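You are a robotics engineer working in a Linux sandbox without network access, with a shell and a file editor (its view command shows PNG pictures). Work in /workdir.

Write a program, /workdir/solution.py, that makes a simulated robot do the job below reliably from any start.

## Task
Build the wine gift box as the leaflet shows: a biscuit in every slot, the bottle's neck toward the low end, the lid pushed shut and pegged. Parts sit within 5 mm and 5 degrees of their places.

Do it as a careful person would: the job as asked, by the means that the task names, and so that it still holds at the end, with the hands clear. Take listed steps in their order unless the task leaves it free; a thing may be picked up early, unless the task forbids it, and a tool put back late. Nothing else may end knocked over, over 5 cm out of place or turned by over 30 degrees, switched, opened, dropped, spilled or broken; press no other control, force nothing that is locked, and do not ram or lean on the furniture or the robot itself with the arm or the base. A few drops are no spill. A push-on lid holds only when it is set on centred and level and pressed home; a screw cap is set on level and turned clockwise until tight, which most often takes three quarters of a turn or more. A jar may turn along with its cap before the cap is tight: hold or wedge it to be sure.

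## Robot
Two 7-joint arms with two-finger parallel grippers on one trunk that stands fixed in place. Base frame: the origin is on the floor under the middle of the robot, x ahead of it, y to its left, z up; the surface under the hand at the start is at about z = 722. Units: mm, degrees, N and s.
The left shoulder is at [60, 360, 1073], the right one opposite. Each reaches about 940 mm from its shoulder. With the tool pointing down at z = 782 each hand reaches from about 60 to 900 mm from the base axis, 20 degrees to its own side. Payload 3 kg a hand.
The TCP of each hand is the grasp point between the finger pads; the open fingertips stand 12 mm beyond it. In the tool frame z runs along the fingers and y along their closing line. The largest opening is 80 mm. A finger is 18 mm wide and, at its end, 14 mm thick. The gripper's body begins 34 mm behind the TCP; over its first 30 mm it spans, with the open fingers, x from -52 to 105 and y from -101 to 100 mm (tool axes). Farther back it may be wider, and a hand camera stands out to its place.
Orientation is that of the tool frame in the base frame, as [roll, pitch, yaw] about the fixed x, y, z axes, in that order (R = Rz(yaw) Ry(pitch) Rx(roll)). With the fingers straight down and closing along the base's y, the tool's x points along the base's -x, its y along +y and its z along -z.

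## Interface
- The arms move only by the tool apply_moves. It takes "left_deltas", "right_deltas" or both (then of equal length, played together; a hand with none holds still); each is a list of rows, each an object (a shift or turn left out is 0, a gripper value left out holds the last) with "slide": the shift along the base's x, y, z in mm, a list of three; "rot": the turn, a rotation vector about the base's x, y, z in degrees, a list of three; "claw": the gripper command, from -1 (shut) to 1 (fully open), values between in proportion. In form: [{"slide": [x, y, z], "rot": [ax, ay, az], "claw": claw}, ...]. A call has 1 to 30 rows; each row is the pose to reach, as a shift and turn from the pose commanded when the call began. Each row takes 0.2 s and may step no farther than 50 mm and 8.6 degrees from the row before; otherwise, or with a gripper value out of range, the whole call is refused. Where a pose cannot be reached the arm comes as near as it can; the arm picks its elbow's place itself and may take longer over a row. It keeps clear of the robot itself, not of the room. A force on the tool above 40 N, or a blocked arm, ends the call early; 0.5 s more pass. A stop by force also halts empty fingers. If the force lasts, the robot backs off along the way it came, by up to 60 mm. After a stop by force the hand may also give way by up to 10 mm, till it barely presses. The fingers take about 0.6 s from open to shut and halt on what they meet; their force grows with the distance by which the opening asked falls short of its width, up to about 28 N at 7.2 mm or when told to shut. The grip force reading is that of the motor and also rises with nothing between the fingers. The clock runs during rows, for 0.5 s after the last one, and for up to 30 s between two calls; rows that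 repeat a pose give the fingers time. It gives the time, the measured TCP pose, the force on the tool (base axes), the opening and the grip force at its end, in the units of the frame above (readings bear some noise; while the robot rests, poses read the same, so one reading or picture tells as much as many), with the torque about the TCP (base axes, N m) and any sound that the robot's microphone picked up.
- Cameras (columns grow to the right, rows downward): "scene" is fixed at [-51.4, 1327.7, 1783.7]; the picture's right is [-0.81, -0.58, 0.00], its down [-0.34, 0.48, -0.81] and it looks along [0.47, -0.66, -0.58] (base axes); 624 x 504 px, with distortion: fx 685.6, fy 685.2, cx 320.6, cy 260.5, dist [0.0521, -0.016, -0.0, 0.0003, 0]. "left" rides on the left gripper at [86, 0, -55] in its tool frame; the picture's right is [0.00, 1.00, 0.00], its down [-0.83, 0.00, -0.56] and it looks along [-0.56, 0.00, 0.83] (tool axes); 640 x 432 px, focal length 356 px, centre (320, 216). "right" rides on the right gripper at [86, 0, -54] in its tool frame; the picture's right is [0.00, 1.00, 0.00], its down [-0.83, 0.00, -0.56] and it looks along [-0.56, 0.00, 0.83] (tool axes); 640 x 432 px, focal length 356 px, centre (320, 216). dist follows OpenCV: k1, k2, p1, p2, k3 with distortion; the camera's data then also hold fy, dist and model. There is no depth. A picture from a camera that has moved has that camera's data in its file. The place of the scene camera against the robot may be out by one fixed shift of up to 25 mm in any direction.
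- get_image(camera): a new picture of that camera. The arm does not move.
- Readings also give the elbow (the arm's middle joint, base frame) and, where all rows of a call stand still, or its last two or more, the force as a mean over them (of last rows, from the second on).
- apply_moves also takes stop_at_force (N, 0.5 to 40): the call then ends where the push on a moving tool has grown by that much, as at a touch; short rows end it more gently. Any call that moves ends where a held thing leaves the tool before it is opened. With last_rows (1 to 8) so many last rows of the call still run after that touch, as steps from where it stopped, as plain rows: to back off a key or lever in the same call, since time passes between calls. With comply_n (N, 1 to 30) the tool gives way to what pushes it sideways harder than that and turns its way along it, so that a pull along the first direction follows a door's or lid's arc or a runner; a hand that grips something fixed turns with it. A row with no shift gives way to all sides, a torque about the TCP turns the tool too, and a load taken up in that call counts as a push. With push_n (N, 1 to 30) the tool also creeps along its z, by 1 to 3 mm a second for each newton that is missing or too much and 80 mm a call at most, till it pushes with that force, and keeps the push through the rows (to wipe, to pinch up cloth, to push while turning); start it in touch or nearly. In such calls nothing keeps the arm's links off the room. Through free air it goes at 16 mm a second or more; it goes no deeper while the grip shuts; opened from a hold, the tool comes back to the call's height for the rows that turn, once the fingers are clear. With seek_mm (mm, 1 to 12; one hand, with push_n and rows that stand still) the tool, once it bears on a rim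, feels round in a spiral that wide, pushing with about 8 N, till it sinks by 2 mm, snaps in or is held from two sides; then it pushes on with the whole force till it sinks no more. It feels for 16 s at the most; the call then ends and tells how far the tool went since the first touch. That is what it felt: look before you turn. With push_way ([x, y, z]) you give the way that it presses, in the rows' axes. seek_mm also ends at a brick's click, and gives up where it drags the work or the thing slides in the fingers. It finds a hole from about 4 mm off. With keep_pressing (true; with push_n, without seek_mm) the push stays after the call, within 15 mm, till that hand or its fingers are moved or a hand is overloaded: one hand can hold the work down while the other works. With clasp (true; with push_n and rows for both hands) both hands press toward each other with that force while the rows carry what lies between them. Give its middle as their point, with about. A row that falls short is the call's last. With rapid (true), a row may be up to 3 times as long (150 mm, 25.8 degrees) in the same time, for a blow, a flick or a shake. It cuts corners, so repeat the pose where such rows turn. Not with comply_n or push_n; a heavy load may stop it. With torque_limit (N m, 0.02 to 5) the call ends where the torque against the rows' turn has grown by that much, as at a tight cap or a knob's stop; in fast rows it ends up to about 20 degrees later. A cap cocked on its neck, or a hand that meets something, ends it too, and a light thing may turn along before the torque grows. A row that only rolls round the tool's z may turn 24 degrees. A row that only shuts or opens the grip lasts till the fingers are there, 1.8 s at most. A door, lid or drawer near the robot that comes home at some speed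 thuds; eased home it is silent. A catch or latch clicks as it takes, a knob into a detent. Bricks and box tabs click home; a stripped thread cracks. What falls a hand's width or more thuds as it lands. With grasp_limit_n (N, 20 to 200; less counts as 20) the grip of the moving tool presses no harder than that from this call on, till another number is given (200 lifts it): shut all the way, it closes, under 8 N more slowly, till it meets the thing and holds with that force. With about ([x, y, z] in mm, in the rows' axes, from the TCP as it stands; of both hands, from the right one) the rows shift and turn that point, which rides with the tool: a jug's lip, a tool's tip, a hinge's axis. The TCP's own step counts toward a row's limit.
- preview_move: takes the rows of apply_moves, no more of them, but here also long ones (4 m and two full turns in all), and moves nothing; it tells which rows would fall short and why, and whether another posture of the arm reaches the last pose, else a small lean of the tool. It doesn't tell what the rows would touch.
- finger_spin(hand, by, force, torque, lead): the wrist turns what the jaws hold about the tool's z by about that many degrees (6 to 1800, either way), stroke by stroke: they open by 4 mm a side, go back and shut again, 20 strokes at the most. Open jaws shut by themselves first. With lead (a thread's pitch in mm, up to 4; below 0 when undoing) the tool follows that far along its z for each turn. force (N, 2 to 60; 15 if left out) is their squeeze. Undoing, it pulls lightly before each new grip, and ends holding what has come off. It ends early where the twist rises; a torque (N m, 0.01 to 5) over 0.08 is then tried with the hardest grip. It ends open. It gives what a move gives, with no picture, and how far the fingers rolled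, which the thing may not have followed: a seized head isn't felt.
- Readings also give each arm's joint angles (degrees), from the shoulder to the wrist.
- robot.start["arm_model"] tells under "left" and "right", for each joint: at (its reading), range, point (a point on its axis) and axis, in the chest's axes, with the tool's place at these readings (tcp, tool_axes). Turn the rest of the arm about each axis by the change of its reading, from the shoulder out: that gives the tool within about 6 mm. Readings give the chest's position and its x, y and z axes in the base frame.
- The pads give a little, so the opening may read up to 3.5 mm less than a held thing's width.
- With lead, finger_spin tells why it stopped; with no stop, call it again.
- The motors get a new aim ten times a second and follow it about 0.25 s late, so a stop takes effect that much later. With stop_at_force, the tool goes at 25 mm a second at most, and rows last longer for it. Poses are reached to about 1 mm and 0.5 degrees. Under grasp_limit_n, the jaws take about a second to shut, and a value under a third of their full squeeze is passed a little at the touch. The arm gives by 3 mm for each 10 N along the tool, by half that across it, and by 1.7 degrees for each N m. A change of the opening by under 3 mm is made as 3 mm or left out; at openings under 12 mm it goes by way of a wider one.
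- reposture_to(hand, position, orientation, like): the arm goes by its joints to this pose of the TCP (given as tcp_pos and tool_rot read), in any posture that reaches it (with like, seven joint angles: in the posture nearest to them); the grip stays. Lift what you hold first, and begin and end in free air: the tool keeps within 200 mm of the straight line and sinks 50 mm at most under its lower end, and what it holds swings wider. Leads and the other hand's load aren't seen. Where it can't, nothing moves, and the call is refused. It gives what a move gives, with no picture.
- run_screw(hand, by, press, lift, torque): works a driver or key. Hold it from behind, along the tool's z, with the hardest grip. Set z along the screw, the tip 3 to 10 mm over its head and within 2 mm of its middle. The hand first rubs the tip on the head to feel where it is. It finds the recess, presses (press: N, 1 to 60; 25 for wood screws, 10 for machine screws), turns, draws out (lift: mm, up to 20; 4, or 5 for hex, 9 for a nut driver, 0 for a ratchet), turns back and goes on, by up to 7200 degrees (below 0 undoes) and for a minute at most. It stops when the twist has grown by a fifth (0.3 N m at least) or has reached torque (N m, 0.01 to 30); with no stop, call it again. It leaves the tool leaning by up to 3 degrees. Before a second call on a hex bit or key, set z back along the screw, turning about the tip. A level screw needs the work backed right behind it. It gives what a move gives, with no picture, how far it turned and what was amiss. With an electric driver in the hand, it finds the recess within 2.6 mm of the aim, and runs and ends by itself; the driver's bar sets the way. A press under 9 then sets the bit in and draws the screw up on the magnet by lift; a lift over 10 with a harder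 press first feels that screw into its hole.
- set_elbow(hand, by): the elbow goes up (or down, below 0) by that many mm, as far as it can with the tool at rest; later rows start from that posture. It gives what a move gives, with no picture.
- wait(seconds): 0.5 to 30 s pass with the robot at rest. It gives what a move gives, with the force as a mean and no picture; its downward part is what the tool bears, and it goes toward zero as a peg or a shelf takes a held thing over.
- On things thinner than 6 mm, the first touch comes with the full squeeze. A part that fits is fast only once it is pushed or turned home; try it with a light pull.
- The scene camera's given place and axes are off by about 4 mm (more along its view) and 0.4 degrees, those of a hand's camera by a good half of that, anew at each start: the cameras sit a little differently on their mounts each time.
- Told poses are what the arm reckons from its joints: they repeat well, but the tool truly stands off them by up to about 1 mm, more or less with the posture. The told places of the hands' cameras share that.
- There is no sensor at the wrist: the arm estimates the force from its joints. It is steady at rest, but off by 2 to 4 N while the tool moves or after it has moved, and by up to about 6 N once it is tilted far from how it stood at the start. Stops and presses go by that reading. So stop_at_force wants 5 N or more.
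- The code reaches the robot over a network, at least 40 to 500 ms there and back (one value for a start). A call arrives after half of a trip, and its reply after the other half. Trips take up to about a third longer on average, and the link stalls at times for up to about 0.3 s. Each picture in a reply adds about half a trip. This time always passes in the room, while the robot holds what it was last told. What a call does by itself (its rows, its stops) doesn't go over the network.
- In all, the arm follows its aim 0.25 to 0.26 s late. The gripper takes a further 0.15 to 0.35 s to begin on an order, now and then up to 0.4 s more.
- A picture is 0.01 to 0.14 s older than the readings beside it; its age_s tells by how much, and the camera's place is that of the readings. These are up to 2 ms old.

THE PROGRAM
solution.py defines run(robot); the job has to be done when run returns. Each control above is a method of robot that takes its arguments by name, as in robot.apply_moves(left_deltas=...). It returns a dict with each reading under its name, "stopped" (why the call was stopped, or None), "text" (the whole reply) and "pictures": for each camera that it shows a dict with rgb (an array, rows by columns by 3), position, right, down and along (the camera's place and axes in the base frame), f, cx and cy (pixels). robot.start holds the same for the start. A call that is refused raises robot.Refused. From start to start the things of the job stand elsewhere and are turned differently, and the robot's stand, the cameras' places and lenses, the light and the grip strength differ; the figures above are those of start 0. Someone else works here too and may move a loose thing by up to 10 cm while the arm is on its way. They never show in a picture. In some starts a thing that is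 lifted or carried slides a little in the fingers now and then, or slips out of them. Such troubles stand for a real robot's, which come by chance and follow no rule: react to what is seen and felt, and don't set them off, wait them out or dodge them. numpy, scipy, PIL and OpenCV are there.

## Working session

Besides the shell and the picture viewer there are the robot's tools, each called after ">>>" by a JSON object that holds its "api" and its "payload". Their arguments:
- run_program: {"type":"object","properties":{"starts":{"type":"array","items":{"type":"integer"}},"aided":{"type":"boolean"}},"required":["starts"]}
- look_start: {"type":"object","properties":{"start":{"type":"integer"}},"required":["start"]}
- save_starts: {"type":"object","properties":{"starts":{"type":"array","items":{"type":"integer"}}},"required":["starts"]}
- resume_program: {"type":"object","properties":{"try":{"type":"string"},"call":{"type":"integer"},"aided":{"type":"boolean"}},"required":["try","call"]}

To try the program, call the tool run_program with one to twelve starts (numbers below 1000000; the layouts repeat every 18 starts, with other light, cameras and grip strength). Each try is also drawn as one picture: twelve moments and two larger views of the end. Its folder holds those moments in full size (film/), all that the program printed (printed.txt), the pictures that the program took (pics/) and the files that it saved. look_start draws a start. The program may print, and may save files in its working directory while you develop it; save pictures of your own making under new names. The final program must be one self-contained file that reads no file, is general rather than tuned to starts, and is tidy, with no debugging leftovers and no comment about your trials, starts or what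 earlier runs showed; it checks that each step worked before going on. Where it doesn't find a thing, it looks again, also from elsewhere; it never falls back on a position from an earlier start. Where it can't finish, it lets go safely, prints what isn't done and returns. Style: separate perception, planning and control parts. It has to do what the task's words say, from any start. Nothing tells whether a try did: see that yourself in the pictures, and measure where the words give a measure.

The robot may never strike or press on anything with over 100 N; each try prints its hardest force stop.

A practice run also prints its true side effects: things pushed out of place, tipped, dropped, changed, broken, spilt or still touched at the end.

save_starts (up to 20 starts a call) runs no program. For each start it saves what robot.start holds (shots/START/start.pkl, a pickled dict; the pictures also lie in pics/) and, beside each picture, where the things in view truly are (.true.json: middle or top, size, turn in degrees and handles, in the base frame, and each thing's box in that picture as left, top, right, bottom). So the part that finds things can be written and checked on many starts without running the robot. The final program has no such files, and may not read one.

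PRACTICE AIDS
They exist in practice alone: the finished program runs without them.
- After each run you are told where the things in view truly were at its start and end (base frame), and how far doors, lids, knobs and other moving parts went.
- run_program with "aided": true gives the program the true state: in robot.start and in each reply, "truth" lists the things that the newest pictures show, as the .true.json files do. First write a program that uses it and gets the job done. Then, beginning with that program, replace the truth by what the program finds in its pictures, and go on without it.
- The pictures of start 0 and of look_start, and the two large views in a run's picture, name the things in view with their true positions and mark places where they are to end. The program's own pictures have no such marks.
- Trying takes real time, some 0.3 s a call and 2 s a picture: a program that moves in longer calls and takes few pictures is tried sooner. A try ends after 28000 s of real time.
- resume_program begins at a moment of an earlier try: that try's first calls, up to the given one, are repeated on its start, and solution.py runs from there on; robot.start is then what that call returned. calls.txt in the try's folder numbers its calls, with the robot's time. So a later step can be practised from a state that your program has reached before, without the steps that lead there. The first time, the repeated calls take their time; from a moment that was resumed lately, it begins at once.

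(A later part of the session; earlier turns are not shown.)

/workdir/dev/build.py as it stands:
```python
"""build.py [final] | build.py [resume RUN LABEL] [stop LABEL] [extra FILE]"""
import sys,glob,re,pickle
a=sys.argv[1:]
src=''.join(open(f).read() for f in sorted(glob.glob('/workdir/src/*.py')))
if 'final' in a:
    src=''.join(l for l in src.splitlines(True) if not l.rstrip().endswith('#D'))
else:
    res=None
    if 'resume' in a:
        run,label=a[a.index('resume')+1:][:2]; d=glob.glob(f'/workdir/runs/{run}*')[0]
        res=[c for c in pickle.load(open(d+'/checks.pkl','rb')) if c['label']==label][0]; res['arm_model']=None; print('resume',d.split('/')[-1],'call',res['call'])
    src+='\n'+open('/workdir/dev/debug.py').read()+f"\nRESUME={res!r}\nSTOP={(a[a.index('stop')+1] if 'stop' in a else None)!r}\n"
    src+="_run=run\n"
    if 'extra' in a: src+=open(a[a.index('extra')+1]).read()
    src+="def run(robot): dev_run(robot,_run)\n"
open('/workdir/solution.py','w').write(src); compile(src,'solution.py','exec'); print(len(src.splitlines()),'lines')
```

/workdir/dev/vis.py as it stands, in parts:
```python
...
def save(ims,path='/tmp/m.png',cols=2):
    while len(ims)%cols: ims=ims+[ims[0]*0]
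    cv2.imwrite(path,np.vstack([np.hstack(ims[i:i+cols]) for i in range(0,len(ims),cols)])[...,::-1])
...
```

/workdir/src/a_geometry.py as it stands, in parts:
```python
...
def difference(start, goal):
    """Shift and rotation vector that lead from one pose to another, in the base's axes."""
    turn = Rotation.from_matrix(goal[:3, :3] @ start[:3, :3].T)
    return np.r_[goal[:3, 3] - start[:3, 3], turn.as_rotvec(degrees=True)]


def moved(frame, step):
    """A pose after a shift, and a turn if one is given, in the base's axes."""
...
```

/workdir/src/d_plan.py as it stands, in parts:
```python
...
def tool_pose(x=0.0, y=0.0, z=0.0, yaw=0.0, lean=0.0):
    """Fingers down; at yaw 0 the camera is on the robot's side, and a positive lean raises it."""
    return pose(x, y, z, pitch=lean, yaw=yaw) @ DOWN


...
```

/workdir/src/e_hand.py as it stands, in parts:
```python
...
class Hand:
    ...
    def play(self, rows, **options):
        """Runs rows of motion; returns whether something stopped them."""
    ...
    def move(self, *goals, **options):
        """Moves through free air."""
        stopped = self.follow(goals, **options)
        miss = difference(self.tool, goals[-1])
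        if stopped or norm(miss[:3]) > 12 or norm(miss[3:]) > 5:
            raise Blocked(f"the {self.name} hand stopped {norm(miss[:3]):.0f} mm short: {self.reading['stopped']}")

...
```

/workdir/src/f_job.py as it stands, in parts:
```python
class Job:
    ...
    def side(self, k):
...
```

```bash
cd /workdir; grep -v -E "^#" runs/007_start3/log.txt | grep -v "truth beech" | cut -c1-170 | sed -n '8,200p'
```

```text
   fit board [724.74 189.43 735.08   0.     0.    -0.16] doubt [0.05 0.11 0.06 0.   0.   0.03] 223/303
[799.71 189.31 753.6    0.     0.   -90.13] [ 83.83   0.01 -58.41 -34.19   0.21  90.14]
>> == survey at call 15 t=29.6 real 30
   fit box [799.7  189.11 753.71   0.    -0.   -90.12] doubt [0.46 0.5  0.49 0.   0.   0.05] 37/39
   truth slotted box bottom [800.0, 190.0, 743.0] -90.0 0
   fit box [777.23 189.59 753.53   0.    -0.   -90.38] doubt [0.06 0.05 0.07 0.   0.   0.03] 183/188
   truth slotted box bottom [778.0, 190.0, 743.0] -90.0 0
>> == drag at call 23 t=49.6 real 47
   fit near side [725.21 384.43 735.18   0.01  -0.02  -0.17] doubt [0.33 0.38 0.3  0.25 0.18 0.05] 36/46
   truth trimmed box side [725.0, 383.0, 779.0] 0.0 0
   truth trimmed box side [725.0, 438.0, 779.0] 0.0 0
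   held [ 0.01 -0.23 -0.31 -0.   -0.39 -0.07] [0.2  0.08 0.55 0.1  0.58 0.08] 18/20
   TEXT left joints allow a turn about the tool's z of: [210.0, -170.0] | stopped in row 7 (left hand): the force on the tool changed by as much as was asked; the command
>> == park at call 43 t=81.2 real 81
   fit biscuit 1 [674.68 134.29 750.49  -0.    -0.    -0.25] doubt [1.93 0.07 0.73 0.25 0.25 0.24] 16/16
   held [-0.    0.11  0.   -0.   -0.    0.  ] [0.   0.18 0.   0.   0.   0.25] 1/2
   fit box [777.64 189.92 753.74   0.    -0.   -90.32] doubt [0.05 0.19 0.12 0.   0.   0.09] 51/52
   truth slotted box bottom [778.0, 190.0, 743.0] -90.0 0
   miss [ 0.35  0.74 -0.15 -0.1  -0.09  0.17]
   lowered to 8.0 left 0.7518418486700966
   lowered to -1 left 0.6518418486701876
   fit box [777.82 190.08 754.     0.    -0.   -90.44] doubt [0.05 0.12 0.09 0.   0.   0.07] 75/86
   truth slotted box bottom [778.0, 190.0, 743.0] -90.0 0
   fit seated biscuit 1 [-0.1  -0.14 -0.54  0.    0.01  0.43] doubt [1.98 0.17 1.89 0.91 1.   0.35] 13/16
>> == b0 at call 64 t=113.6 real 119
   fit biscuit 2 [674.58 168.27 750.64   0.     0.    -0.31] doubt [1.92 0.07 0.71 0.25 0.25 0.26] 14/14
   held [-0.    0.11  0.   -0.   -0.    0.01] [0.   0.15 0.   0.   0.   0.25] 2/4
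   fit box [777.66 189.06 754.29   0.    -0.   -90.44] doubt [0.08 0.19 0.15 0.   0.   0.1 ] 35/46
   truth slotted box bottom [778.0, 190.0, 743.0] -90.0 0
   miss [ 0.33 -0.41 -0.85 -0.   -0.   -0.13]
   lowered to 8.0 left -0.45036575836115844
   lowered to -1 left -0.15036575836120392
   fit box [777.4  189.36 754.22   0.     0.   -90.32] doubt [0.07 0.16 0.16 0.   0.   0.08] 50/67
   truth slotted box bottom [778.0, 190.0, 743.0] -90.0 0
   fit seated biscuit 2 [-0.15 -0.44 -0.34 -0.12  0.02  0.01] doubt [1.95 0.17 1.69 0.92 1.   0.32] 12/14
>> == b1 at call 84 t=142.5 real 148
   fit biscuit 3 [674.74 202.28 750.55  -0.     0.    -0.06] doubt [1.92 0.07 0.71 0.25 0.25 0.26] 14/14
   held [ 0.   -0.21 -0.   -0.    0.    0.  ] [0.   0.12 0.   0.   0.   0.25] 4/4
   fit box [777.39 189.62 753.82   0.     0.   -90.47] doubt [0.19 0.1  0.13 0.   0.   0.1 ] 27/34
   miss [ 0.01  0.4  -0.63  0.    0.1  -0.5 ]
   lowered to 8.0 left 1.3318253436665373
   lowered to -1 left -0.06817465633344
   fit box [776.87 189.23 754.01   0.    -0.   -90.56] doubt [0.21 0.1  0.11 0.   0.   0.08] 45/45
   fit seated biscuit 3 [ 0.03 -0.01 -0.41  0.02 -0.    0.08] doubt [1.96 0.19 1.83 0.92 1.   0.38] 12/14
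>> == b2 at call 104 t=171.9 real 178
   fit biscuit 4 [674.81 236.42 750.55   0.01   0.     0.08] doubt [1.92 0.07 0.71 0.25 0.25 0.26] 14/14
   held [-0.   -0.36  0.    0.   -0.   -0.01] [0.   0.14 0.   0.   0.   0.25] 3/4
   fit box [777.08 188.64 753.77   0.    -0.   -90.54] doubt [0.18 0.09 0.1  0.   0.   0.09] 39/41
   truth slotted box bottom [777.0, 190.0, 743.0] -90.0 0
   miss [-0.1  -0.28 -0.88 -0.   -0.1   0.18]
   lowered to 8.0 left -0.021311136818894738
   lowered to -1 left 0.578688863181128
   fit box [777.67 188.87 754.07   0.    -0.   -90.71] doubt [0.2  0.1  0.09 0.   0.   0.07] 49/54
   truth slotted box bottom [778.0, 190.0, 743.0] -91.0 0
   fit seated biscuit 4 [ 0.02  0.29 -0.01 -0.11 -0.   -0.35] doubt [1.95 0.17 1.71 0.92 1.   0.34] 10/14
>> == b3 at call 125 t=203.3 real 210
   fit biscuit 5 [674.99 270.52 750.62   0.01  -0.    -0.  ] doubt [1.92 0.07 0.71 0.25 0.25 0.27] 14/14
   held [ 0.   -0.44  0.    0.   -0.   -0.02] [0.   0.13 0.   0.   0.   0.25] 2/4
   fit box [777.38 188.86 753.3    0.    -0.   -90.69] doubt [0.08 0.16 0.14 0.   0.   0.08] 44/45
   truth slotted box bottom [778.0, 190.0, 743.0] -91.0 0
   miss [-0.59  0.43 -1.32 -0.   -0.1  -0.09]
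   lowered to 8.0 left 0.4232049580623425
   lowered to -1 left 0.32320495806243343
   fit box [777.34 188.8  753.82   0.    -0.   -90.71] doubt [0.06 0.15 0.14 0.   0.   0.08] 54/67
   truth slotted box bottom [778.0, 190.0, 743.0] -91.0 0
   fit seated biscuit 5 [ 0.03 -0.19 -0.6  -0.1  -0.    0.19] doubt [1.98 0.18 1.75 0.93 1.   0.39] 12/14
>> == b4 at call 144 t=230.6 real 237
   fit biscuit 6 [674.98 304.29 750.6    0.     0.    -0.11] doubt [1.94 0.08 0.72 0.25 0.25 0.28] 14/14
   held [ 0.   -0.39  0.    0.   -0.   -0.02] [0.   0.14 0.   0.   0.   0.25] 3/4
   fit box [777.55 188.95 753.31   0.    -0.   -90.58] doubt [0.18 0.1  0.11 0.   0.   0.09] 31/33
   miss [-0.19  0.11 -1.79 -0.   -0.    0.13]
   lowered to 8.0 left 0.5856750157165607
   lowered to -1 left -0.014324984283462072
   fit box [777.32 189.04 753.41   0.    -0.   -90.73] doubt [0.24 0.1  0.11 0.   0.   0.08] 38/49
   fit seated biscuit 6 [-0.1   0.02 -0.18 -0.04  0.01 -0.6 ] doubt [1.99 0.19 1.91 0.96 1.   0.43] 11/14
>> == b5 at call 166 t=261.2 real 264
   fit far side [725.18 439.18 735.23   0.02  -0.05  -0.16] doubt [0.33 0.38 0.3  0.25 0.18 0.05] 35/46
   truth trimmed box side [681.0, 669.0, 767.0] 0.0 0
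   truth trimmed box side [725.0, 438.0, 779.0] 0.0 0
   held [ 0.04 -0.36 -0.27 -0.   -0.39 -0.21] [0.22 0.08 0.54 0.1  0.61 0.08] 17/20
   fit box [776.8  189.42 753.52   0.    -0.   -90.58] doubt [0.31 0.37 0.49 0.   0.   0.09] 24/27
   truth slotted box bottom [778.0, 190.0, 743.0] -91.0 0
   miss [-0.79  1.02 -2.28 -0.69  0.1  -0.23]
   held [-0.48 -0.02 -0.2   0.   -1.01  0.09] [0.46 0.08 0.57 0.1  1.06 0.13] 12/14
   fit box [777.4  189.41 753.86   0.    -0.   -90.63] doubt [0.31 0.34 0.44 0.   0.   0.07] 28/28
   truth slotted box bottom [778.0, 190.0, 743.0] -91.0 0
   miss [ 0.29 -0.51 -0.02 -1.2  -0.09  0.22]
   lowered to 8.0 left 0.024899582621173977
   lowered to -2 left 1.9248995826211512
   fit box [777.   189.3  753.67   0.    -0.   -90.71] doubt [0.34 0.26 0.41 0.   0.   0.07] 39/41
   truth slotted box bottom [778.0, 190.0, 743.0] -91.0 0
   fit seated far side [-0.24 -0.22 -0.61  0.09 -0.15 -0.1 ] doubt [0.73 1.23 0.6  0.79 0.39 0.05] 37/46
   truth trimmed box side [681.0, 669.0, 767.0] 0.0 0
   truth trimmed box side [833.0, 189.0, 797.0] 89.0 0
>> == s1 at call 190 t=301.2 real 304
   fit near side [681.12 669.85 723.04  -0.    -0.04  -0.24] doubt [0.37 0.39 0.33 0.25 0.18 0.05] 30/44
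   truth trimmed box side [681.0, 669.0, 767.0] 0.0 0
   truth trimmed box side [833.0, 189.0, 797.0] 89.0 0
   held [ 0.03  0.5  -0.8   0.   -1.14  0.04] [3.   0.1  0.69 0.1  1.17 0.18] 7/11
   fit box [777.   189.3  753.67   0.    -0.   -90.71] doubt [5.  5.  1.5 0.  0.  2. ] 0/0
   truth slotted box bottom [778.0, 190.0, 743.0] -91.0 0
   miss [-0.14  0.08 -2.87  0.    0.1  -0.07]
   held [ 0.03  0.49 -0.8   0.   -1.2   0.06] [3.   0.1  0.69 0.1  1.19 0.18] 7/11
   fit box [777.   189.3  753.67   0.    -0.   -90.71] doubt [5.  5.  1.5 0.  0.  2. ] 0/0
   truth slotted box bottom [778.0, 190.0, 743.0] -91.0 0
   miss [-0.04 -0.02 -0.17  0.    0.1  -0.07]
   lowered to 8.0 left 0.1657302464955137
   lowered to -2 left 1.2657302464955364
   fit box [777.92 189.2  753.69   0.    -0.   -90.35] doubt [1.12 1.72 0.71 0.   0.   0.73] 2/2
   truth slotted box bottom [778.0, 190.0, 743.0] -91.0 0
   fit seated near side [ 0.16  0.16  0.12 -0.04 -0.26 -0.26] doubt [0.73 1.23 0.54 0.79 0.41 0.05] 36/46
   truth trimmed box side [723.0, 191.0, 797.0] -91.0 0
   truth trimmed box side [833.0, 189.0, 797.0] 89.0 0
>> == s0 at call 216 t=342.6 real 345
   fit tall end [650.13 497.08 735.55   0.01  -0.08  -0.32] doubt [0.51 0.39 0.38 0.24 0.21 0.14] 15/24
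   truth tall box end [650.0, 498.0, 779.0] 0.0 0
   truth low box end [800.0, 498.0, 771.0] 0.0 0
   held [ 0.28 -0.57 -0.34 -0.   -0.08 -0.02] [0.96 0.19 1.19 0.1  2.23 0.35] 5/9
   fit box [777.   189.3  753.67   0.    -0.   -90.71] doubt [5.  5.  1.5 0.  0.  2. ] 0/0
   truth slotted box bottom [778.0, 190.0, 743.0] -91.0 0
   miss [-0.05 -0.59 -1.18 -0.   -0.1   0.01]
   lowered to 86.5 left 0.27868123998644023
   lowered to 15 left 0.1786812399864175
   held [ 0.35 -0.56 -0.33 -0.    0.02 -0.07] [0.53 0.19 0.64 0.1  0.86 0.32] 6/8
   fit box [776.74 189.3  753.67   0.    -0.   -90.73] doubt [2.5  0.22 0.75 0.   0.   0.12] 10/15
   truth slotted box bottom [778.0, 190.0, 743.0] -91.0 0
   miss [-0.07  0.81 -0.18 -0.   -0.1  -0.01]
   lowered to 8.0 left 0.2822143689445511
   lowered to -2 left 1.782214368944551
   fit box [776.74 189.3  753.67   0.    -0.   -90.73] doubt [5.  5.  1.5 0.  0.  2. ] 0/0
   truth slotted box bottom [778.0, 190.0, 743.0] -91.0 0
   fit seated tall end [-0.09  0.07 -0.15 -0.02  0.12  0.14] doubt [1.   1.2  0.64 0.77 0.44 0.15] 18/24
   truth tall box end [779.0, 325.0, 797.0] 0.0 0
   truth low box end [800.0, 498.0, 771.0] 0.0 0
>> == e0 at call 245 t=387.1 real 393
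   fit low end [800.23 497.03 735.44   0.    -0.02  -0.41] doubt [0.48 0.34 0.38 0.25 0.24 0.28] 19/36
   truth tall box end [779.0, 325.0, 797.0] 0.0 0
   truth low box end [800.0, 498.0, 771.0] 0.0 0
   held [-0.71 -0.31  0.15 -0.    2.22 -0.07] [0.89 0.08 0.54 0.1  1.   0.2 ] 15/21
   fit box [776.89 189.3  753.67   0.    -0.   -90.86] doubt [2.5  0.21 0.75 0.   0.   0.15] 14/20
   truth slotted box bottom [778.0, 190.0, 743.0] -91.0 0
   miss [-0.79  0.01 -1.55 -0.03 -2.52 -0.22]
   held [-0.6   0.05  0.46 -0.    0.87 -0.09] [0.89 0.08 0.54 0.1  0.85 0.2 ] 15/21
   fit box [776.89 189.3  753.67   0.    -0.   -90.86] doubt [5.  5.  1.5 0.  0.  2. ] 0/0
   truth slotted box bottom [778.0, 190.0, 743.0] -91.0 0
   miss [-0.21 -0.04  0.78 -0.11 -0.89 -0.32]
   lowered to 86.5 left -0.3761317338421577
   lowered to 15 left 0.5238682661578196
   held [ 0.19  0.06 -0.13  0.   -0.07 -0.02] [0.61 0.07 0.39 0.1  0.68 0.22] 15/18
   fit box [776.92 189.3  753.67   0.    -0.   -90.84] doubt [2.5  0.23 0.75 0.   0.   0.12] 12/13
   truth slotted box bottom [778.0, 190.0, 743.0] -91.0 0
   miss [ 0.55  0.1  -0.64  0.11  0.38  0.09]
   lowered to 8.0 left -0.16208873490768383
   lowered to -2 left 3.1379112650923844
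   fit box [776.92 189.3  753.67   0.    -0.   -90.84] doubt [5.  5.  1.5 0.  0.  2. ] 0/0
   truth slotted box bottom [778.0, 190.0, 743.0] -91.0 0
   fit seated low end [ 0.58  0.08  0.71  0.03  0.41 -0.28] doubt [1.2  1.07 1.12 0.83 0.85 0.23] 21/29
   truth tall box end [779.0, 325.0, 797.0] 0.0 0
   truth low box end [776.0, 54.0, 789.0] -1.0 0
>> == e1 at call 277 t=435.0 real 456
   fit body yoke [650.39 554.49 735.68  -0.01  -0.07  -0.15] doubt [0.35 0.16 0.31 0.22 0.2  0.1 ] 24/28
   truth walnut body yoke [650.0, 555.0, 754.0] 0.0 0
   truth walnut neck yoke [800.0, 555.0, 761.0] 0.0 0
   held [-1.38 -0.11  0.27 -0.   -0.53 -0.09] [0.39 0.28 0.77 0.1  0.78 0.33] 13/18
   fit box [777.3  189.29 753.67   0.    -0.   -90.71] doubt [2.5  0.23 0.75 0.   0.   0.15] 12/13
   truth slotted box bottom [778.0, 190.0, 743.0] -91.0 0
   miss [-1.57  0.53 -1.92 -0.09  0.63 -0.05]
   held [-0.08  0.04  0.5  -0.   -0.11 -0.03] [0.34 0.27 0.25 0.09 0.38 0.33] 15/18
   fit box [777.54 189.29 753.68   0.    -0.   -90.65] doubt [2.5  0.14 0.75 0.   0.   0.07] 19/23
   truth slotted box bottom [778.0, 190.0, 743.0] -91.0 0
   miss [-0.48 -0.01 -0.01  0.2   0.24  0.08]
   lowered to 86.5 left 0.41185085099175467
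   lowered to 72.5 left 1.9118508509917547
>>    seek body yoke
   TEXT left joints allow a turn about the tool's z of: [240.0, -130.0] | the left tool went since the first touch: [-2.2, -1.7, -39.2] | stopped in row 2 (left hand): it
   after seek 35.32202940365835
   lowered to 43.0 left -1.0881491490082453
   fit box [776.4  189.3  753.66   0.    -0.   -90.19] doubt [2.5  0.12 0.75 0.   0.   0.08] 20/24
   truth slotted box bottom [778.0, 190.0, 743.0] -91.0 0
   fit seated body yoke [ 0.92 -1.81  0.61  0.31  0.08 -0.3 ] doubt [1.2  0.87 1.59 0.95 0.99 0.93] 5/7
   truth walnut body yoke [778.0, 261.0, 772.0] 0.0 0
   truth walnut neck yoke [800.0, 555.0, 761.0] 0.0 0
>> == y0 at call 305 t=482.6 real 502
   fit neck yoke [799.84 554.11 735.3   -0.01  -0.09  -0.29] doubt [0.39 0.18 0.3  0.19 0.19 0.1 ] 29/40
   truth walnut body yoke [778.0, 261.0, 772.0] 0.0 0
   truth walnut neck yoke [800.0, 555.0, 761.0] 0.0 0
   held [-2.11  0.03 -0.29 -0.    0.47 -0.04] [0.37 0.24 0.64 0.09 0.83 0.28] 17/20
   fit box [776.83 189.3  753.67   0.    -0.   -90.5 ] doubt [2.5  0.24 0.75 0.   0.   0.14] 12/13
   truth slotted box bottom [778.0, 190.0, 743.0] -91.0 0
   miss [-2.54 -0.12 -1.84 -0.01 -0.47  0.05]
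   held [-0.22 -0.04  0.64 -0.03 -0.78  0.08] [0.35 0.14 0.48 0.09 0.53 0.17] 19/22
   fit box [777.14 189.3  753.67   0.    -0.   -90.79] doubt [2.5  0.18 0.75 0.   0.   0.11] 13/17
   truth slotted box bottom [778.0, 190.0, 743.0] -91.0 0
```

View /workdir/runs/007_start3/film.png

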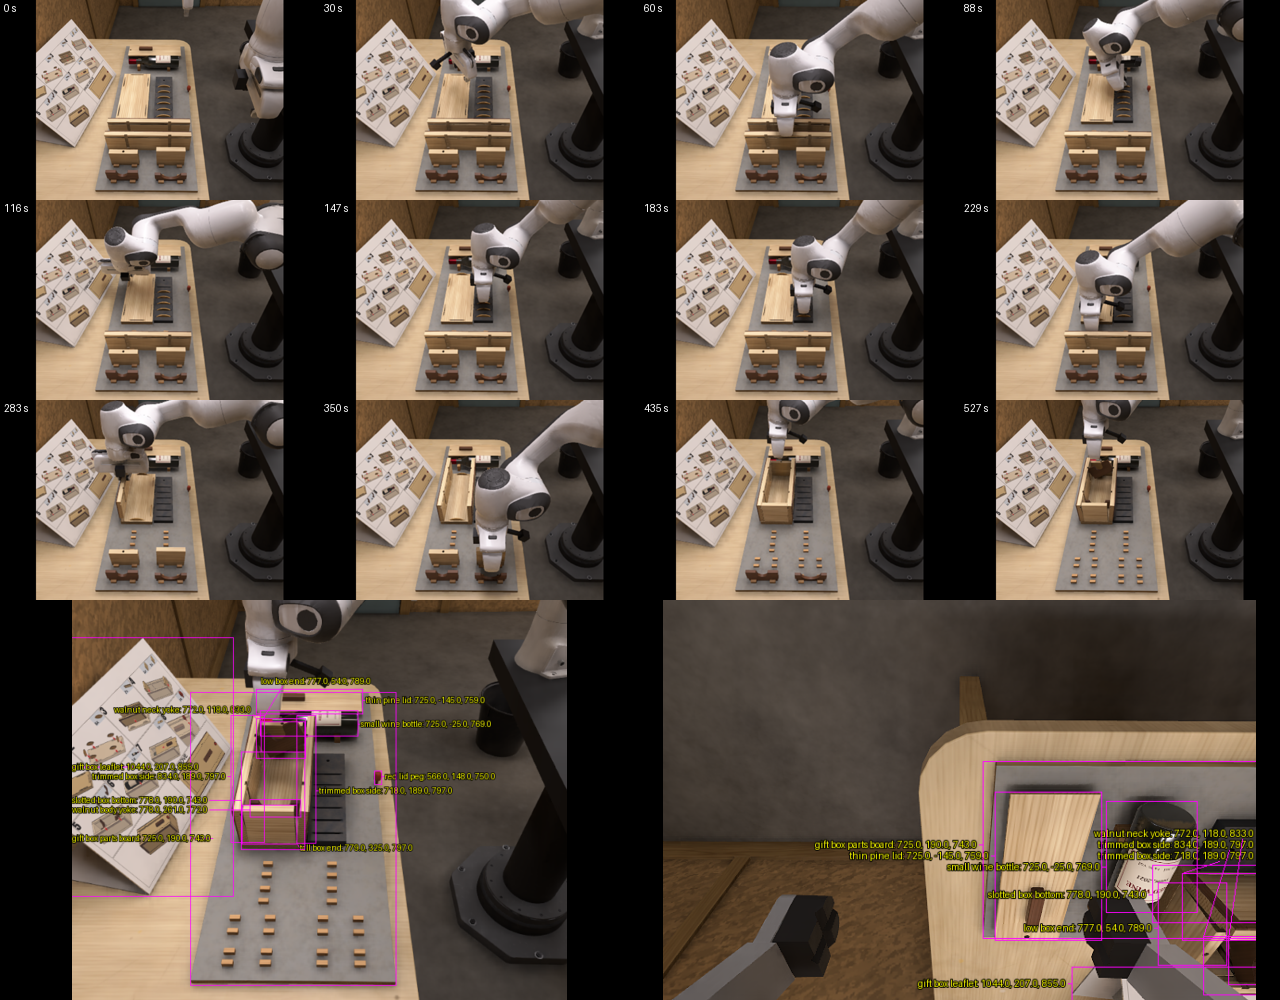

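```bash
cd /workdir
awk '/^#29[2-9]|^#30[0-3]|^#32[0-9]|^#33/{print} /TEXT/&&/seek|first touch/{print}' runs/007_start3/log.txt | cut -c1-420 | sed 's/stopped in row.*asked/STOP/' | cut -c1-400
cat > /tmp/v.py <<'EOF'
exec(open('/workdir/dev/vis.py').read())
S=pickle.load(open(glob.glob(f'/workdir/runs/{sys.argv[1]}*/shots.pkl')[0],'rb'))
ims=[]
for i in map(int,sys.argv[2:]):
    im=S[i]['picture']['rgb'].copy(); cv2.putText(im,f"{i} #{S[i]['call']}",(4,14),0,.5,(0,255,0)); ims.append(im)
save(ims,cols=3 if len(ims)>4 else 2 if len(ims)>1 else 1)
EOF
cp /tmp/v.py dev/v.py; python3 dev/v.py 007 12 15 31 35 39 43 48 52 53
```

```text
#33 t63.7 l n2 [] []   -> [725.4 382.9 815.2] [-180.     0.1  179.9] F [-0.5 -1.2  2.2] T [0.15 0.1  0.12] gap 17.9 19.7 q4,7 99.7 3.7  
#292 t460.6 l n2 [-0.48 -0.23  0.32] [0.17 0.11 0.04]   -> [777.1 261.4 863.9] [-179.7   -0.4  179.1] F [-1.4  0.9 -2.6] T [-0.18 -0.16 -0.05] gap 8.4 19.8 q4,7 82.3 8.5  
#293 picture 48 left
#294 t462.2 l n2 [-0.41 -0.01 -0.01] [0.17 0.2  0.07]   -> [776.3 261.  863.8] [-180.    -0.7  179.1] F [-0.9  0.6 -1.7] T [-0.25 -0.1   0.02] gap 8.4 19.9 q4,7 82.2 8.7  
#295 t463.4 l n2 [0.27 0.33 0.07] [-0.09 -0.05  0.07]   -> [776.5 261.2 863.8] [-180.    -0.7  179.1] F [-0.9  0.7 -1.7] T [-0.25 -0.1   0.01] gap 8.4 20.1 q4,7 82.2 8.7  
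#296 t464.5 l n2 [0.1  0.16 0.07] [-0.09 -0.05  0.07]   -> [776.5 261.2 863.8] [-180.    -0.7  179.1] F [-0.8  0.6 -1.6] T [-0.25 -0.11  0.03] gap 8.4 20.3 q4,7 82.2 8.7  
#297 t465.7 l n2 [0.1  0.16 0.07] [-0.09 -0.05  0.07]   -> [776.5 261.1 863.8] [-180.    -0.7  179.1] F [-0.9  0.6 -1.8] T [-0.27 -0.12  0.02] gap 8.4 19.8 q4,7 82.2 8.7  
#298 t467.6 l n6 [ 0.    0.   -7.41] [0. 0. 0.]  {'stop_at_force': 8} -> [776.9 262.1 856.8] [-180.    -0.7  179.1] F [-1.  -0.5 -0.9] T [-0.13 -0.16  0.02] gap 8.4 19.5 q4,7 82.0 8.6  
#299 t470.2 l n9 [  0.     0.   -14.41] [0. 0. 0.]  {'stop_at_force': 8} -> [777.4 261.9 844.3] [-180.    -0.4  179.2] F [-0.7  0.7  5.7] T [-0.21 -0.29  0.15] gap 8.4 19.7 q4,7 82.1 8.7  
#300 t471.1 l n1 [0. 0. 2.] [0. 0. 0.]   -> [776.7 262.  844.3] [180.   -0.6 179.1] F [-0.1  0.9  1.5] T [-0.31 -0.24  0.14] gap 8.4 19.8 q4,7 82.1 8.6  
#301 t477.6 l n2 [] []  {'push_n': 8, 'seek_mm': 4} -> [775.5 260.2 805.2] [ 176.7   -1.1 -179.9] F [-0.3  1.1  0.1] T [-0.14 -0.19  0.2 ] gap 8.4 19.8 q4,7 80.3 11.9 stopped in row 2 (left hand): it sank and bears again, or is held from two sides; the commanded pose is now the measured one {'the left tool went since the first touch': [-2.2, -1.7, -39.2]}
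   TEXT left joints allow a turn about the tool's z of: [240.0, -130.0] | the left tool went since the first touch: [-2.2, -1.7, -39.2] | stopped in row 2 (left hand): it sank and bears again, or is held from two sides; the commanded pose is now the measured one
#302 t478.7 l n2 [0.   0.   7.69] [0. 0. 0.]  {'stop_at_force': 8} -> [775.2 260.4 811.8] [ 176.8   -1.1 -179.9] F [-0.2  2.4 -2.3] T [-0.26 -0.1   0.02] gap 8.4 19.8 q4,7 80.6 11.8  
#303 t480.1 l n1 [] [] -0.525  -> [775.4 260.3 813.1] [ 176.8   -1.1 -179.9] F [-0.2  2.  -0.7] T [-0.21 -0.05  0.05] gap 19.4 0.0 q4,7 80.6 11.8  
#320 picture 52 left
#321 t507.4 l n2 [-0.17  0.11  0.34] [-0.02  0.69 -0.13]   -> [774.5 117.4 873. ] [179.9  -0.3 179.3] F [-0.5  0.6 -1.6] T [-0.21 -0.07  0.25] gap 8.7 20.4 q4,7 70.6 19.7  
#322 t508.5 l n2 [-0.26  0.19  0.26] [-0.03  0.01 -0.04]   -> [774.4 117.4 873. ] [179.9  -0.3 179.3] F [-0.5  0.5 -1.6] T [-0.2  -0.07  0.23] gap 8.7 19.9 q4,7 70.6 19.7  
#323 t509.7 l n2 [-0.17  0.19  0.26] [-0.03  0.01 -0.04]   -> [773.7 117.7 873.5] [179.9  -0.3 179.3] F [ 0.   0.7 -1.3] T [-0.25 -0.02  0.16] gap 8.7 19.7 q4,7 70.9 19.7  
#324 t510.8 l n2 [ 0.42 -0.06 -0.17] [-0.03  0.01 -0.04]   -> [773.7 117.8 873.5] [179.9  -0.3 179.3] F [ 0.1  0.6 -1.1] T [-0.24 -0.03  0.15] gap 8.7 19.7 q4,7 71.0 19.7  
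#325 t512.8 l n6 [ 0.   0.  -7.7] [0. 0. 0.]  {'stop_at_force': 8} -> [774.7 117.7 867.2] [179.9  -0.5 179.4] F [0.5 0.5 1.9] T [-0.11  0.05  0.02] gap 8.9 19.9 q4,7 70.2 19.7  
#326 t515.3 l n9 [  0.    0.  -15.4] [0. 0. 0.]  {'stop_at_force': 8} -> [774.7 117.3 855.2] [179.9  -0.8 179.4] F [0.9 0.  7.3] T [-0.02  0.32  0.1 ] gap 8.7 20.3 q4,7 69.7 19.6  
#327 t516.3 l n1 [0. 0. 2.] [0. 0. 0.]   -> [774.6 117.3 855.3] [179.9  -0.7 179.2] F [ 0.6 -0.9  5.3] T [-0.04  0.22  0.08] gap 8.7 20.4 q4,7 70.0 19.5  
#328 t521.5 l n2 [] []  {'push_n': 8, 'seek_mm': 4} -> [776.7 119.3 842. ] [-179.7    2.   178.9] F [0.3 0.8 0.5] T [-0.17 -0.05  0.21] gap 8.7 20.3 q4,7 73.3 19.4 stopped in row 2 (left hand): it sank and bears again, or is held from two sides; the commanded pose is now the measured one {'the left tool went since the first touch': [2.0, 2.0, -13.1]}
   TEXT left joints allow a turn about the tool's z of: [250.0, -110.0] | the left tool went since the first touch: [2.0, 2.0, -13.1] | stopped in row 2 (left hand): it sank and bears again, or is held from two sides; the commanded pose is now the measured one
#329 t523.0 l n9 [  0.    0.  -30.7] [0. 0. 0.]  {'stop_at_force': 8} -> [777.3 119.3 841.6] [-179.7    1.9  178.9] F [-0.4  1.3  1.2] T [-0.21 -0.07  0.16] gap 8.7 20.2 q4,7 73.0 19.3 STOP; the commanded pose now lies on the row's line, as far along as the tool got 
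#330 t524.4 l n1 [] [] -0.525  -> [777.1 119.2 841.2] [-179.7    1.9  178.9] F [-0.7  0.8 -0.3] T [-0.18 -0.13  0.17] gap 18.8 0.0 q4,7 73.0 19.3  
#331 t526.9 l n9 [ 0.  0. 80.] [0. 0. 0.]   -> [777.  119.7 922.1] [-179.7    1.9  178.9] F [-1.6  0.2 -0.7] T [-0.1  -0.24  0.05] gap 18.8 0.1 q4,7 72.5 19.1  
#332 picture 53 left
```

View /tmp/m.png

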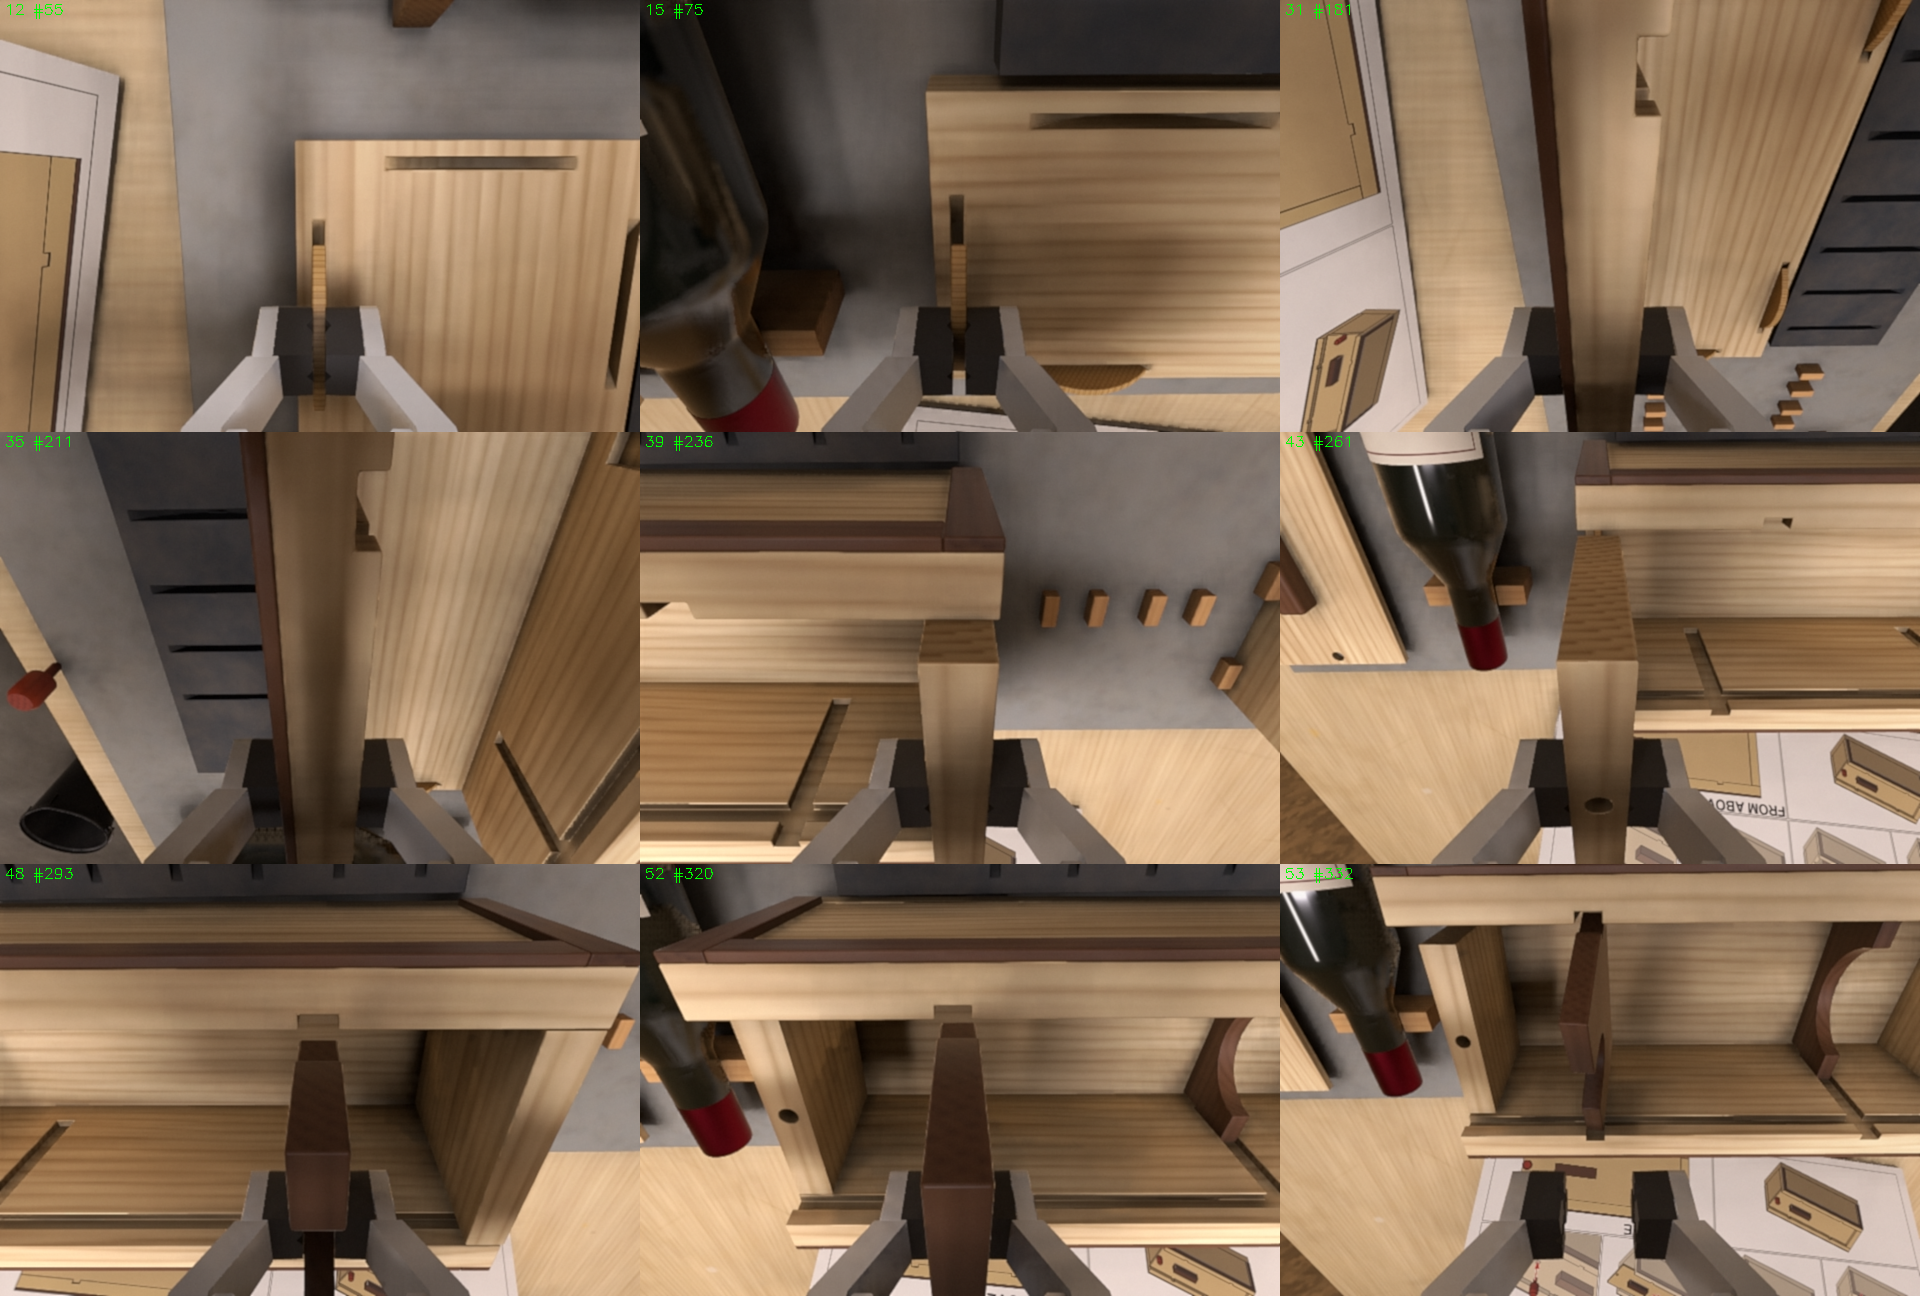

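```bash
cd /workdir; cat > /tmp/x.py <<'EOF'
def _run(robot):
    h=Hand(robot,'left'); r=Hand(robot,'right'); r.move(tool_pose(480,-250,1000))
    cmd=[h.tool]
    def go(*steps,tag='',rest=0):
        rows=[{'slide':list(map(float,s))} for s in steps]; rows+=rows[-1:]*rest
        h.play(rows); cmd[0]=moved(cmd[0],np.array(steps[-1],float)); e=difference(cmd[0],h.tool); return e
    def line(v,n): return [np.array(v,float)*k/n for k in range(1,n+1)]
    for P in [(777,262,900),(777,118,900)]:
        g=tool_pose(*P); d=difference(h.tool,g); h.move(g,rest=2); cmd[0]=moved(cmd[0],d); print('at',P,difference(cmd[0],h.tool))
        for v in [(6,0,0),(-6,0,0),(0,6,0),(0,-6,0)]:
            go(*line(v,1)); e=[go(*line(-np.array(v),2),rest=1)]
            h.reading=robot.wait(seconds=1.0); e.append(difference(cmd[0],h.tool))
            for k in range(4): e.append(go(*line((0,0,-4),2)))
            print(v,*[x[:3].round(1) for x in e],e[-1][3:].round(1)); go(*line((0,0,16),2))
        for v in [(0,.3,0),(0,-.3,0),(.3,0,0),(-.3,0,0)]:
            e=[go(np.array(v)+[0,0,-3]) for k in range(5)]; print('ramp',v,*[x[:3].round(1) for x in e]); go(*line((0,0,15),2))
        for v in [(0,6,0),(0,-6,0),(6,0,0),(-6,0,0)]:
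            go(*line(v,1)); go(*line(-np.array(v),2))
            e=[go((1.5,1.5,0),(1.5,1.5,0),(-1.2,-1.2,0),(-1.2,-1.2,0),(.8,.8,0),(.8,.8,0),(-.4,-.4,0),(-.4,-.4,0),(0,0,0))]
            for k in range(2): e.append(go(*line((0,0,-6),2)))
            print('dither',v,*[x[:3].round(1) for x in e]); go(*line((0,0,12),2))
EOF
python3 dev/build.py extra /tmp/x.py
```

```text
927 lines
```

>>> {"api": "run_program", "payload": {"starts": [3], "aided": true}}

```text
start 3: the program ran to its end; ended at 200 s after 163 calls; force stops 0; side effects: none; picture: runs/008_start3/film.png
truly, at the start (base frame, mm): beech biscuit middle [675.0, 305.0, 749.0], turned 0.0 degrees; beech biscuit middle [675.0, 271.0, 749.0], turned 0.0 degrees; beech biscuit middle [675.0, 237.0, 749.0], turned 0.0 degrees; beech biscuit middle [675.0, 203.0, 749.0], turned 0.0 degrees; beech biscuit middle [675.0, 169.0, 749.0], turned 0.0 degrees; beech biscuit middle [675.0, 135.0, 749.0], turned 0.0 degrees; trimmed box side middle [725.0, 384.0, 779.0], turned 0.0 degrees; trimmed box side middle [725.0, 439.0, 779.0], turned 0.0 degrees; tall box end middle [650.0, 498.0, 779.0], turned 0.0 degrees; low box end middle [800.0, 498.0, 771.0], turned 0.0 degrees; walnut body yoke middle [650.0, 555.0, 754.0], turned 0.0 degrees; walnut neck yoke middle [800.0, 555.0, 761.0], turned 0.0 degrees; small wine bottle middle [725.0, -25.0, 769.0], turned 0.0 degrees; thin pine lid middle [725.0, -145.0, 759.0], turned 0.0 degrees; red lid peg middle [566.0, 148.0, 750.0], turned -95.0 degrees; gift box parts board middle [725.0, 190.0, 743.0], turned -90.0 degrees
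truly, at the end (base frame, mm): beech biscuit middle [675.0, 305.0, 749.0], turned 0.0 degrees; beech biscuit middle [675.0, 271.0, 749.0], turned 0.0 degrees; beech biscuit middle [675.0, 237.0, 749.0], turned 0.0 degrees; beech biscuit middle [675.0, 203.0, 749.0], turned 0.0 degrees; beech biscuit middle [675.0, 169.0, 749.0], turned 0.0 degrees; beech biscuit middle [675.0, 135.0, 749.0], turned 0.0 degrees; trimmed box side middle [725.0, 384.0, 779.0], turned 0.0 degrees; trimmed box side middle [725.0, 439.0, 779.0], turned 0.0 degrees; tall box end middle [650.0, 498.0, 779.0], turned 0.0 degrees; low box end middle [800.0, 498.0, 771.0], turned 0.0 degrees; walnut body yoke middle [650.0, 555.0, 754.0], turned 0.0 degrees; walnut neck yoke middle [800.0, 555.0, 761.0], turned 0.0 degrees; small wine bottle middle [725.0, -25.0, 769.0], turned 0.0 degrees; thin pine lid middle [725.0, -145.0, 759.0], turned 0.0 degrees; red lid peg middle [566.0, 148.0, 750.0], turned -95.0 degrees; slotted box bottom middle [800.0, 190.0, 743.0], turned -90.0 degrees
at (777, 262, 900) [ 0.   0.2 -0.6 -0.   0.1  0. ]
(6, 0, 0) [-0.2  0.1  0.6] [-0.2  0.1  0.5] [ 0.  -0.1 -0.1] [-0.1 -0.2  0.1] [ 0.  -0.2 -0.2] [-0.1 -0.4  0.2] [-0.  0.  0.]
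(-6, 0, 0) [-0.4  0.   0.1] [-0.4  0.1  0.1] [-0.3 -0.2 -0.2] [-0.2 -0.3  0.3] [-0.3 -0.2 -0.4] [ 0.  -0.4  0.2] [-0.  0.  0.]
(0, 6, 0) [-0.2  0.2  0.1] [-0.2  0.3  0.1] [0.  0.2 0.4] [-0.1  0.3  0.4] [-0.2  0.4 -0.1] [-0.1  0.3  0.4] [-0.  0.  0.]
(0, -6, 0) [-0.1  0.2 -0.1] [-0.1  0.1 -0.2] [-0.1  0.3  0.3] [-0.1  0.3  0.3] [-0.3  0.1 -0.1] [-0.2  0.4  0.4] [-0.  0.  0.]
ramp (0, 0.3, 0) [ 0.  -0.3 -0.3] [0.  0.4 0.7] [-0.2 -0.1 -0.2] [ 0.  -0.3 -0.6] [0.1 0.6 0. ]
ramp (0, -0.3, 0) [ 0.1 -0.2  0.3] [ 0.3  0.2 -0.4] [ 0.2  0.3 -0.1] [0.3 0.3 0.1] [0.1 0.1 0.3]
ramp (0.3, 0, 0) [-0.2  0.   0.1] [-0.4  0.2 -0.3] [0.2 0.2 0. ] [ 0.  -0.1  0.1] [-0.4  0.1  0.1]
ramp (-0.3, 0, 0) [0.2 0.  0.8] [ 0.3 -0.2 -0.4] [-0.1 -0.1  0. ] [ 0.2 -0.4 -0.3] [-0.5 -0.5 -0.4]
dither (0, 6, 0) [-0.3 -0.3  0. ] [-0.3 -0.1  0. ] [-0.2  0.1 -0.1]
dither (0, -6, 0) [ 0.1 -0.2  0.1] [ 0.2 -0.4  0.3] [ 0.2  0.  -0.2]
dither (6, 0, 0) [ 0.  -0.2  0.5] [ 0.2 -0.4  0.1] [ 0.2 -0.2  0.3]
dither (-6, 0, 0) [-0.1 -0.2  0.1] [ 0.1 -0.2 -0.1] [ 0.  -0.1  0. ]
at (777, 118, 900) [-0.1 -0.1  0.  -0.   0.  -0. ]
(6, 0, 0) [-0.4 -0.1 -0.2] [-0.4 -0.1 -0.3] [0.  0.  0.4] [-0.1 -0.1  0.1] [-0.1  0.  -0.6] [-0.1 -0.1  0.2] [-0.  0. -0.]
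(-6, 0, 0) [-0.1 -0.1 -0.4] [ 0.  -0.1 -0.3] [ 0.1 -0.1 -0.1] [-0.3  0.  -0.5] [ 0.  -0.2  0. ] [-0.1 -0.2  0.2] [-0.  0. -0.]
(0, 6, 0) [ 0.1 -0.2 -0.3] [ 0.2 -0.2 -0.1] [ 0.3 -0.2  0.3] [ 0.3 -0.1 -0.2] [0.1 0.1 0.3] [0.1 0.2 0.3] [-0.  0. -0.]
(0, -6, 0) [0.3 0.6 0.3] [0.3 0.5 0.3] [0.4 0.5 0.5] [0.1 0.4 0. ] [0.1 0.4 0.2] [ 0.1  0.3 -0.4] [-0.  0. -0.]
ramp (0, 0.3, 0) [ 0.4  0.1 -0.1] [ 0.4 -0.1  0. ] [ 0.1  0.1 -0.1] [ 0.1 -0.3  0.1] [ 0.   0.3 -0.3]
ramp (0, -0.3, 0) [ 0.5  0.6 -0.2] [ 0.5 -0.4  0.3] [ 0.3  0.  -0.4] [ 0.1  0.4 -0.5] [0.3 0.  0.2]
ramp (0.3, 0, 0) [ 0.   0.4 -0.1] [-0.3  0.3 -0.6] [0.1 0.3 0.2] [-0.1  0.3 -0.1] [-0.6  0.3 -0.2]
ramp (-0.3, 0, 0) [-0.1  0.1 -0.2] [ 0.3  0.2 -0.5] [ 0.1  0.1 -0.2] [ 0.3  0.1 -0.3] [-0.2  0.3 -0.1]
dither (0, 6, 0) [-0.1  0.1  0.3] [0.1 0.  0.1] [0.1 0.2 0. ]
dither (0, -6, 0) [ 0.4 -0.1 -0.2] [ 0.5 -0.5 -0.4] [-0.1 -0.3  0.6]
dither (6, 0, 0) [-0.3 -0.3 -0.3] [ 0.7 -0.4 -0.2] [ 0.  -0.3 -0.2]
dither (-6, 0, 0) [-0.2 -0.3 -0.3] [-0.1 -0.3  0.1] [-0.1 -0.1  0.3]
real 106 calls 163 pictures 0
```

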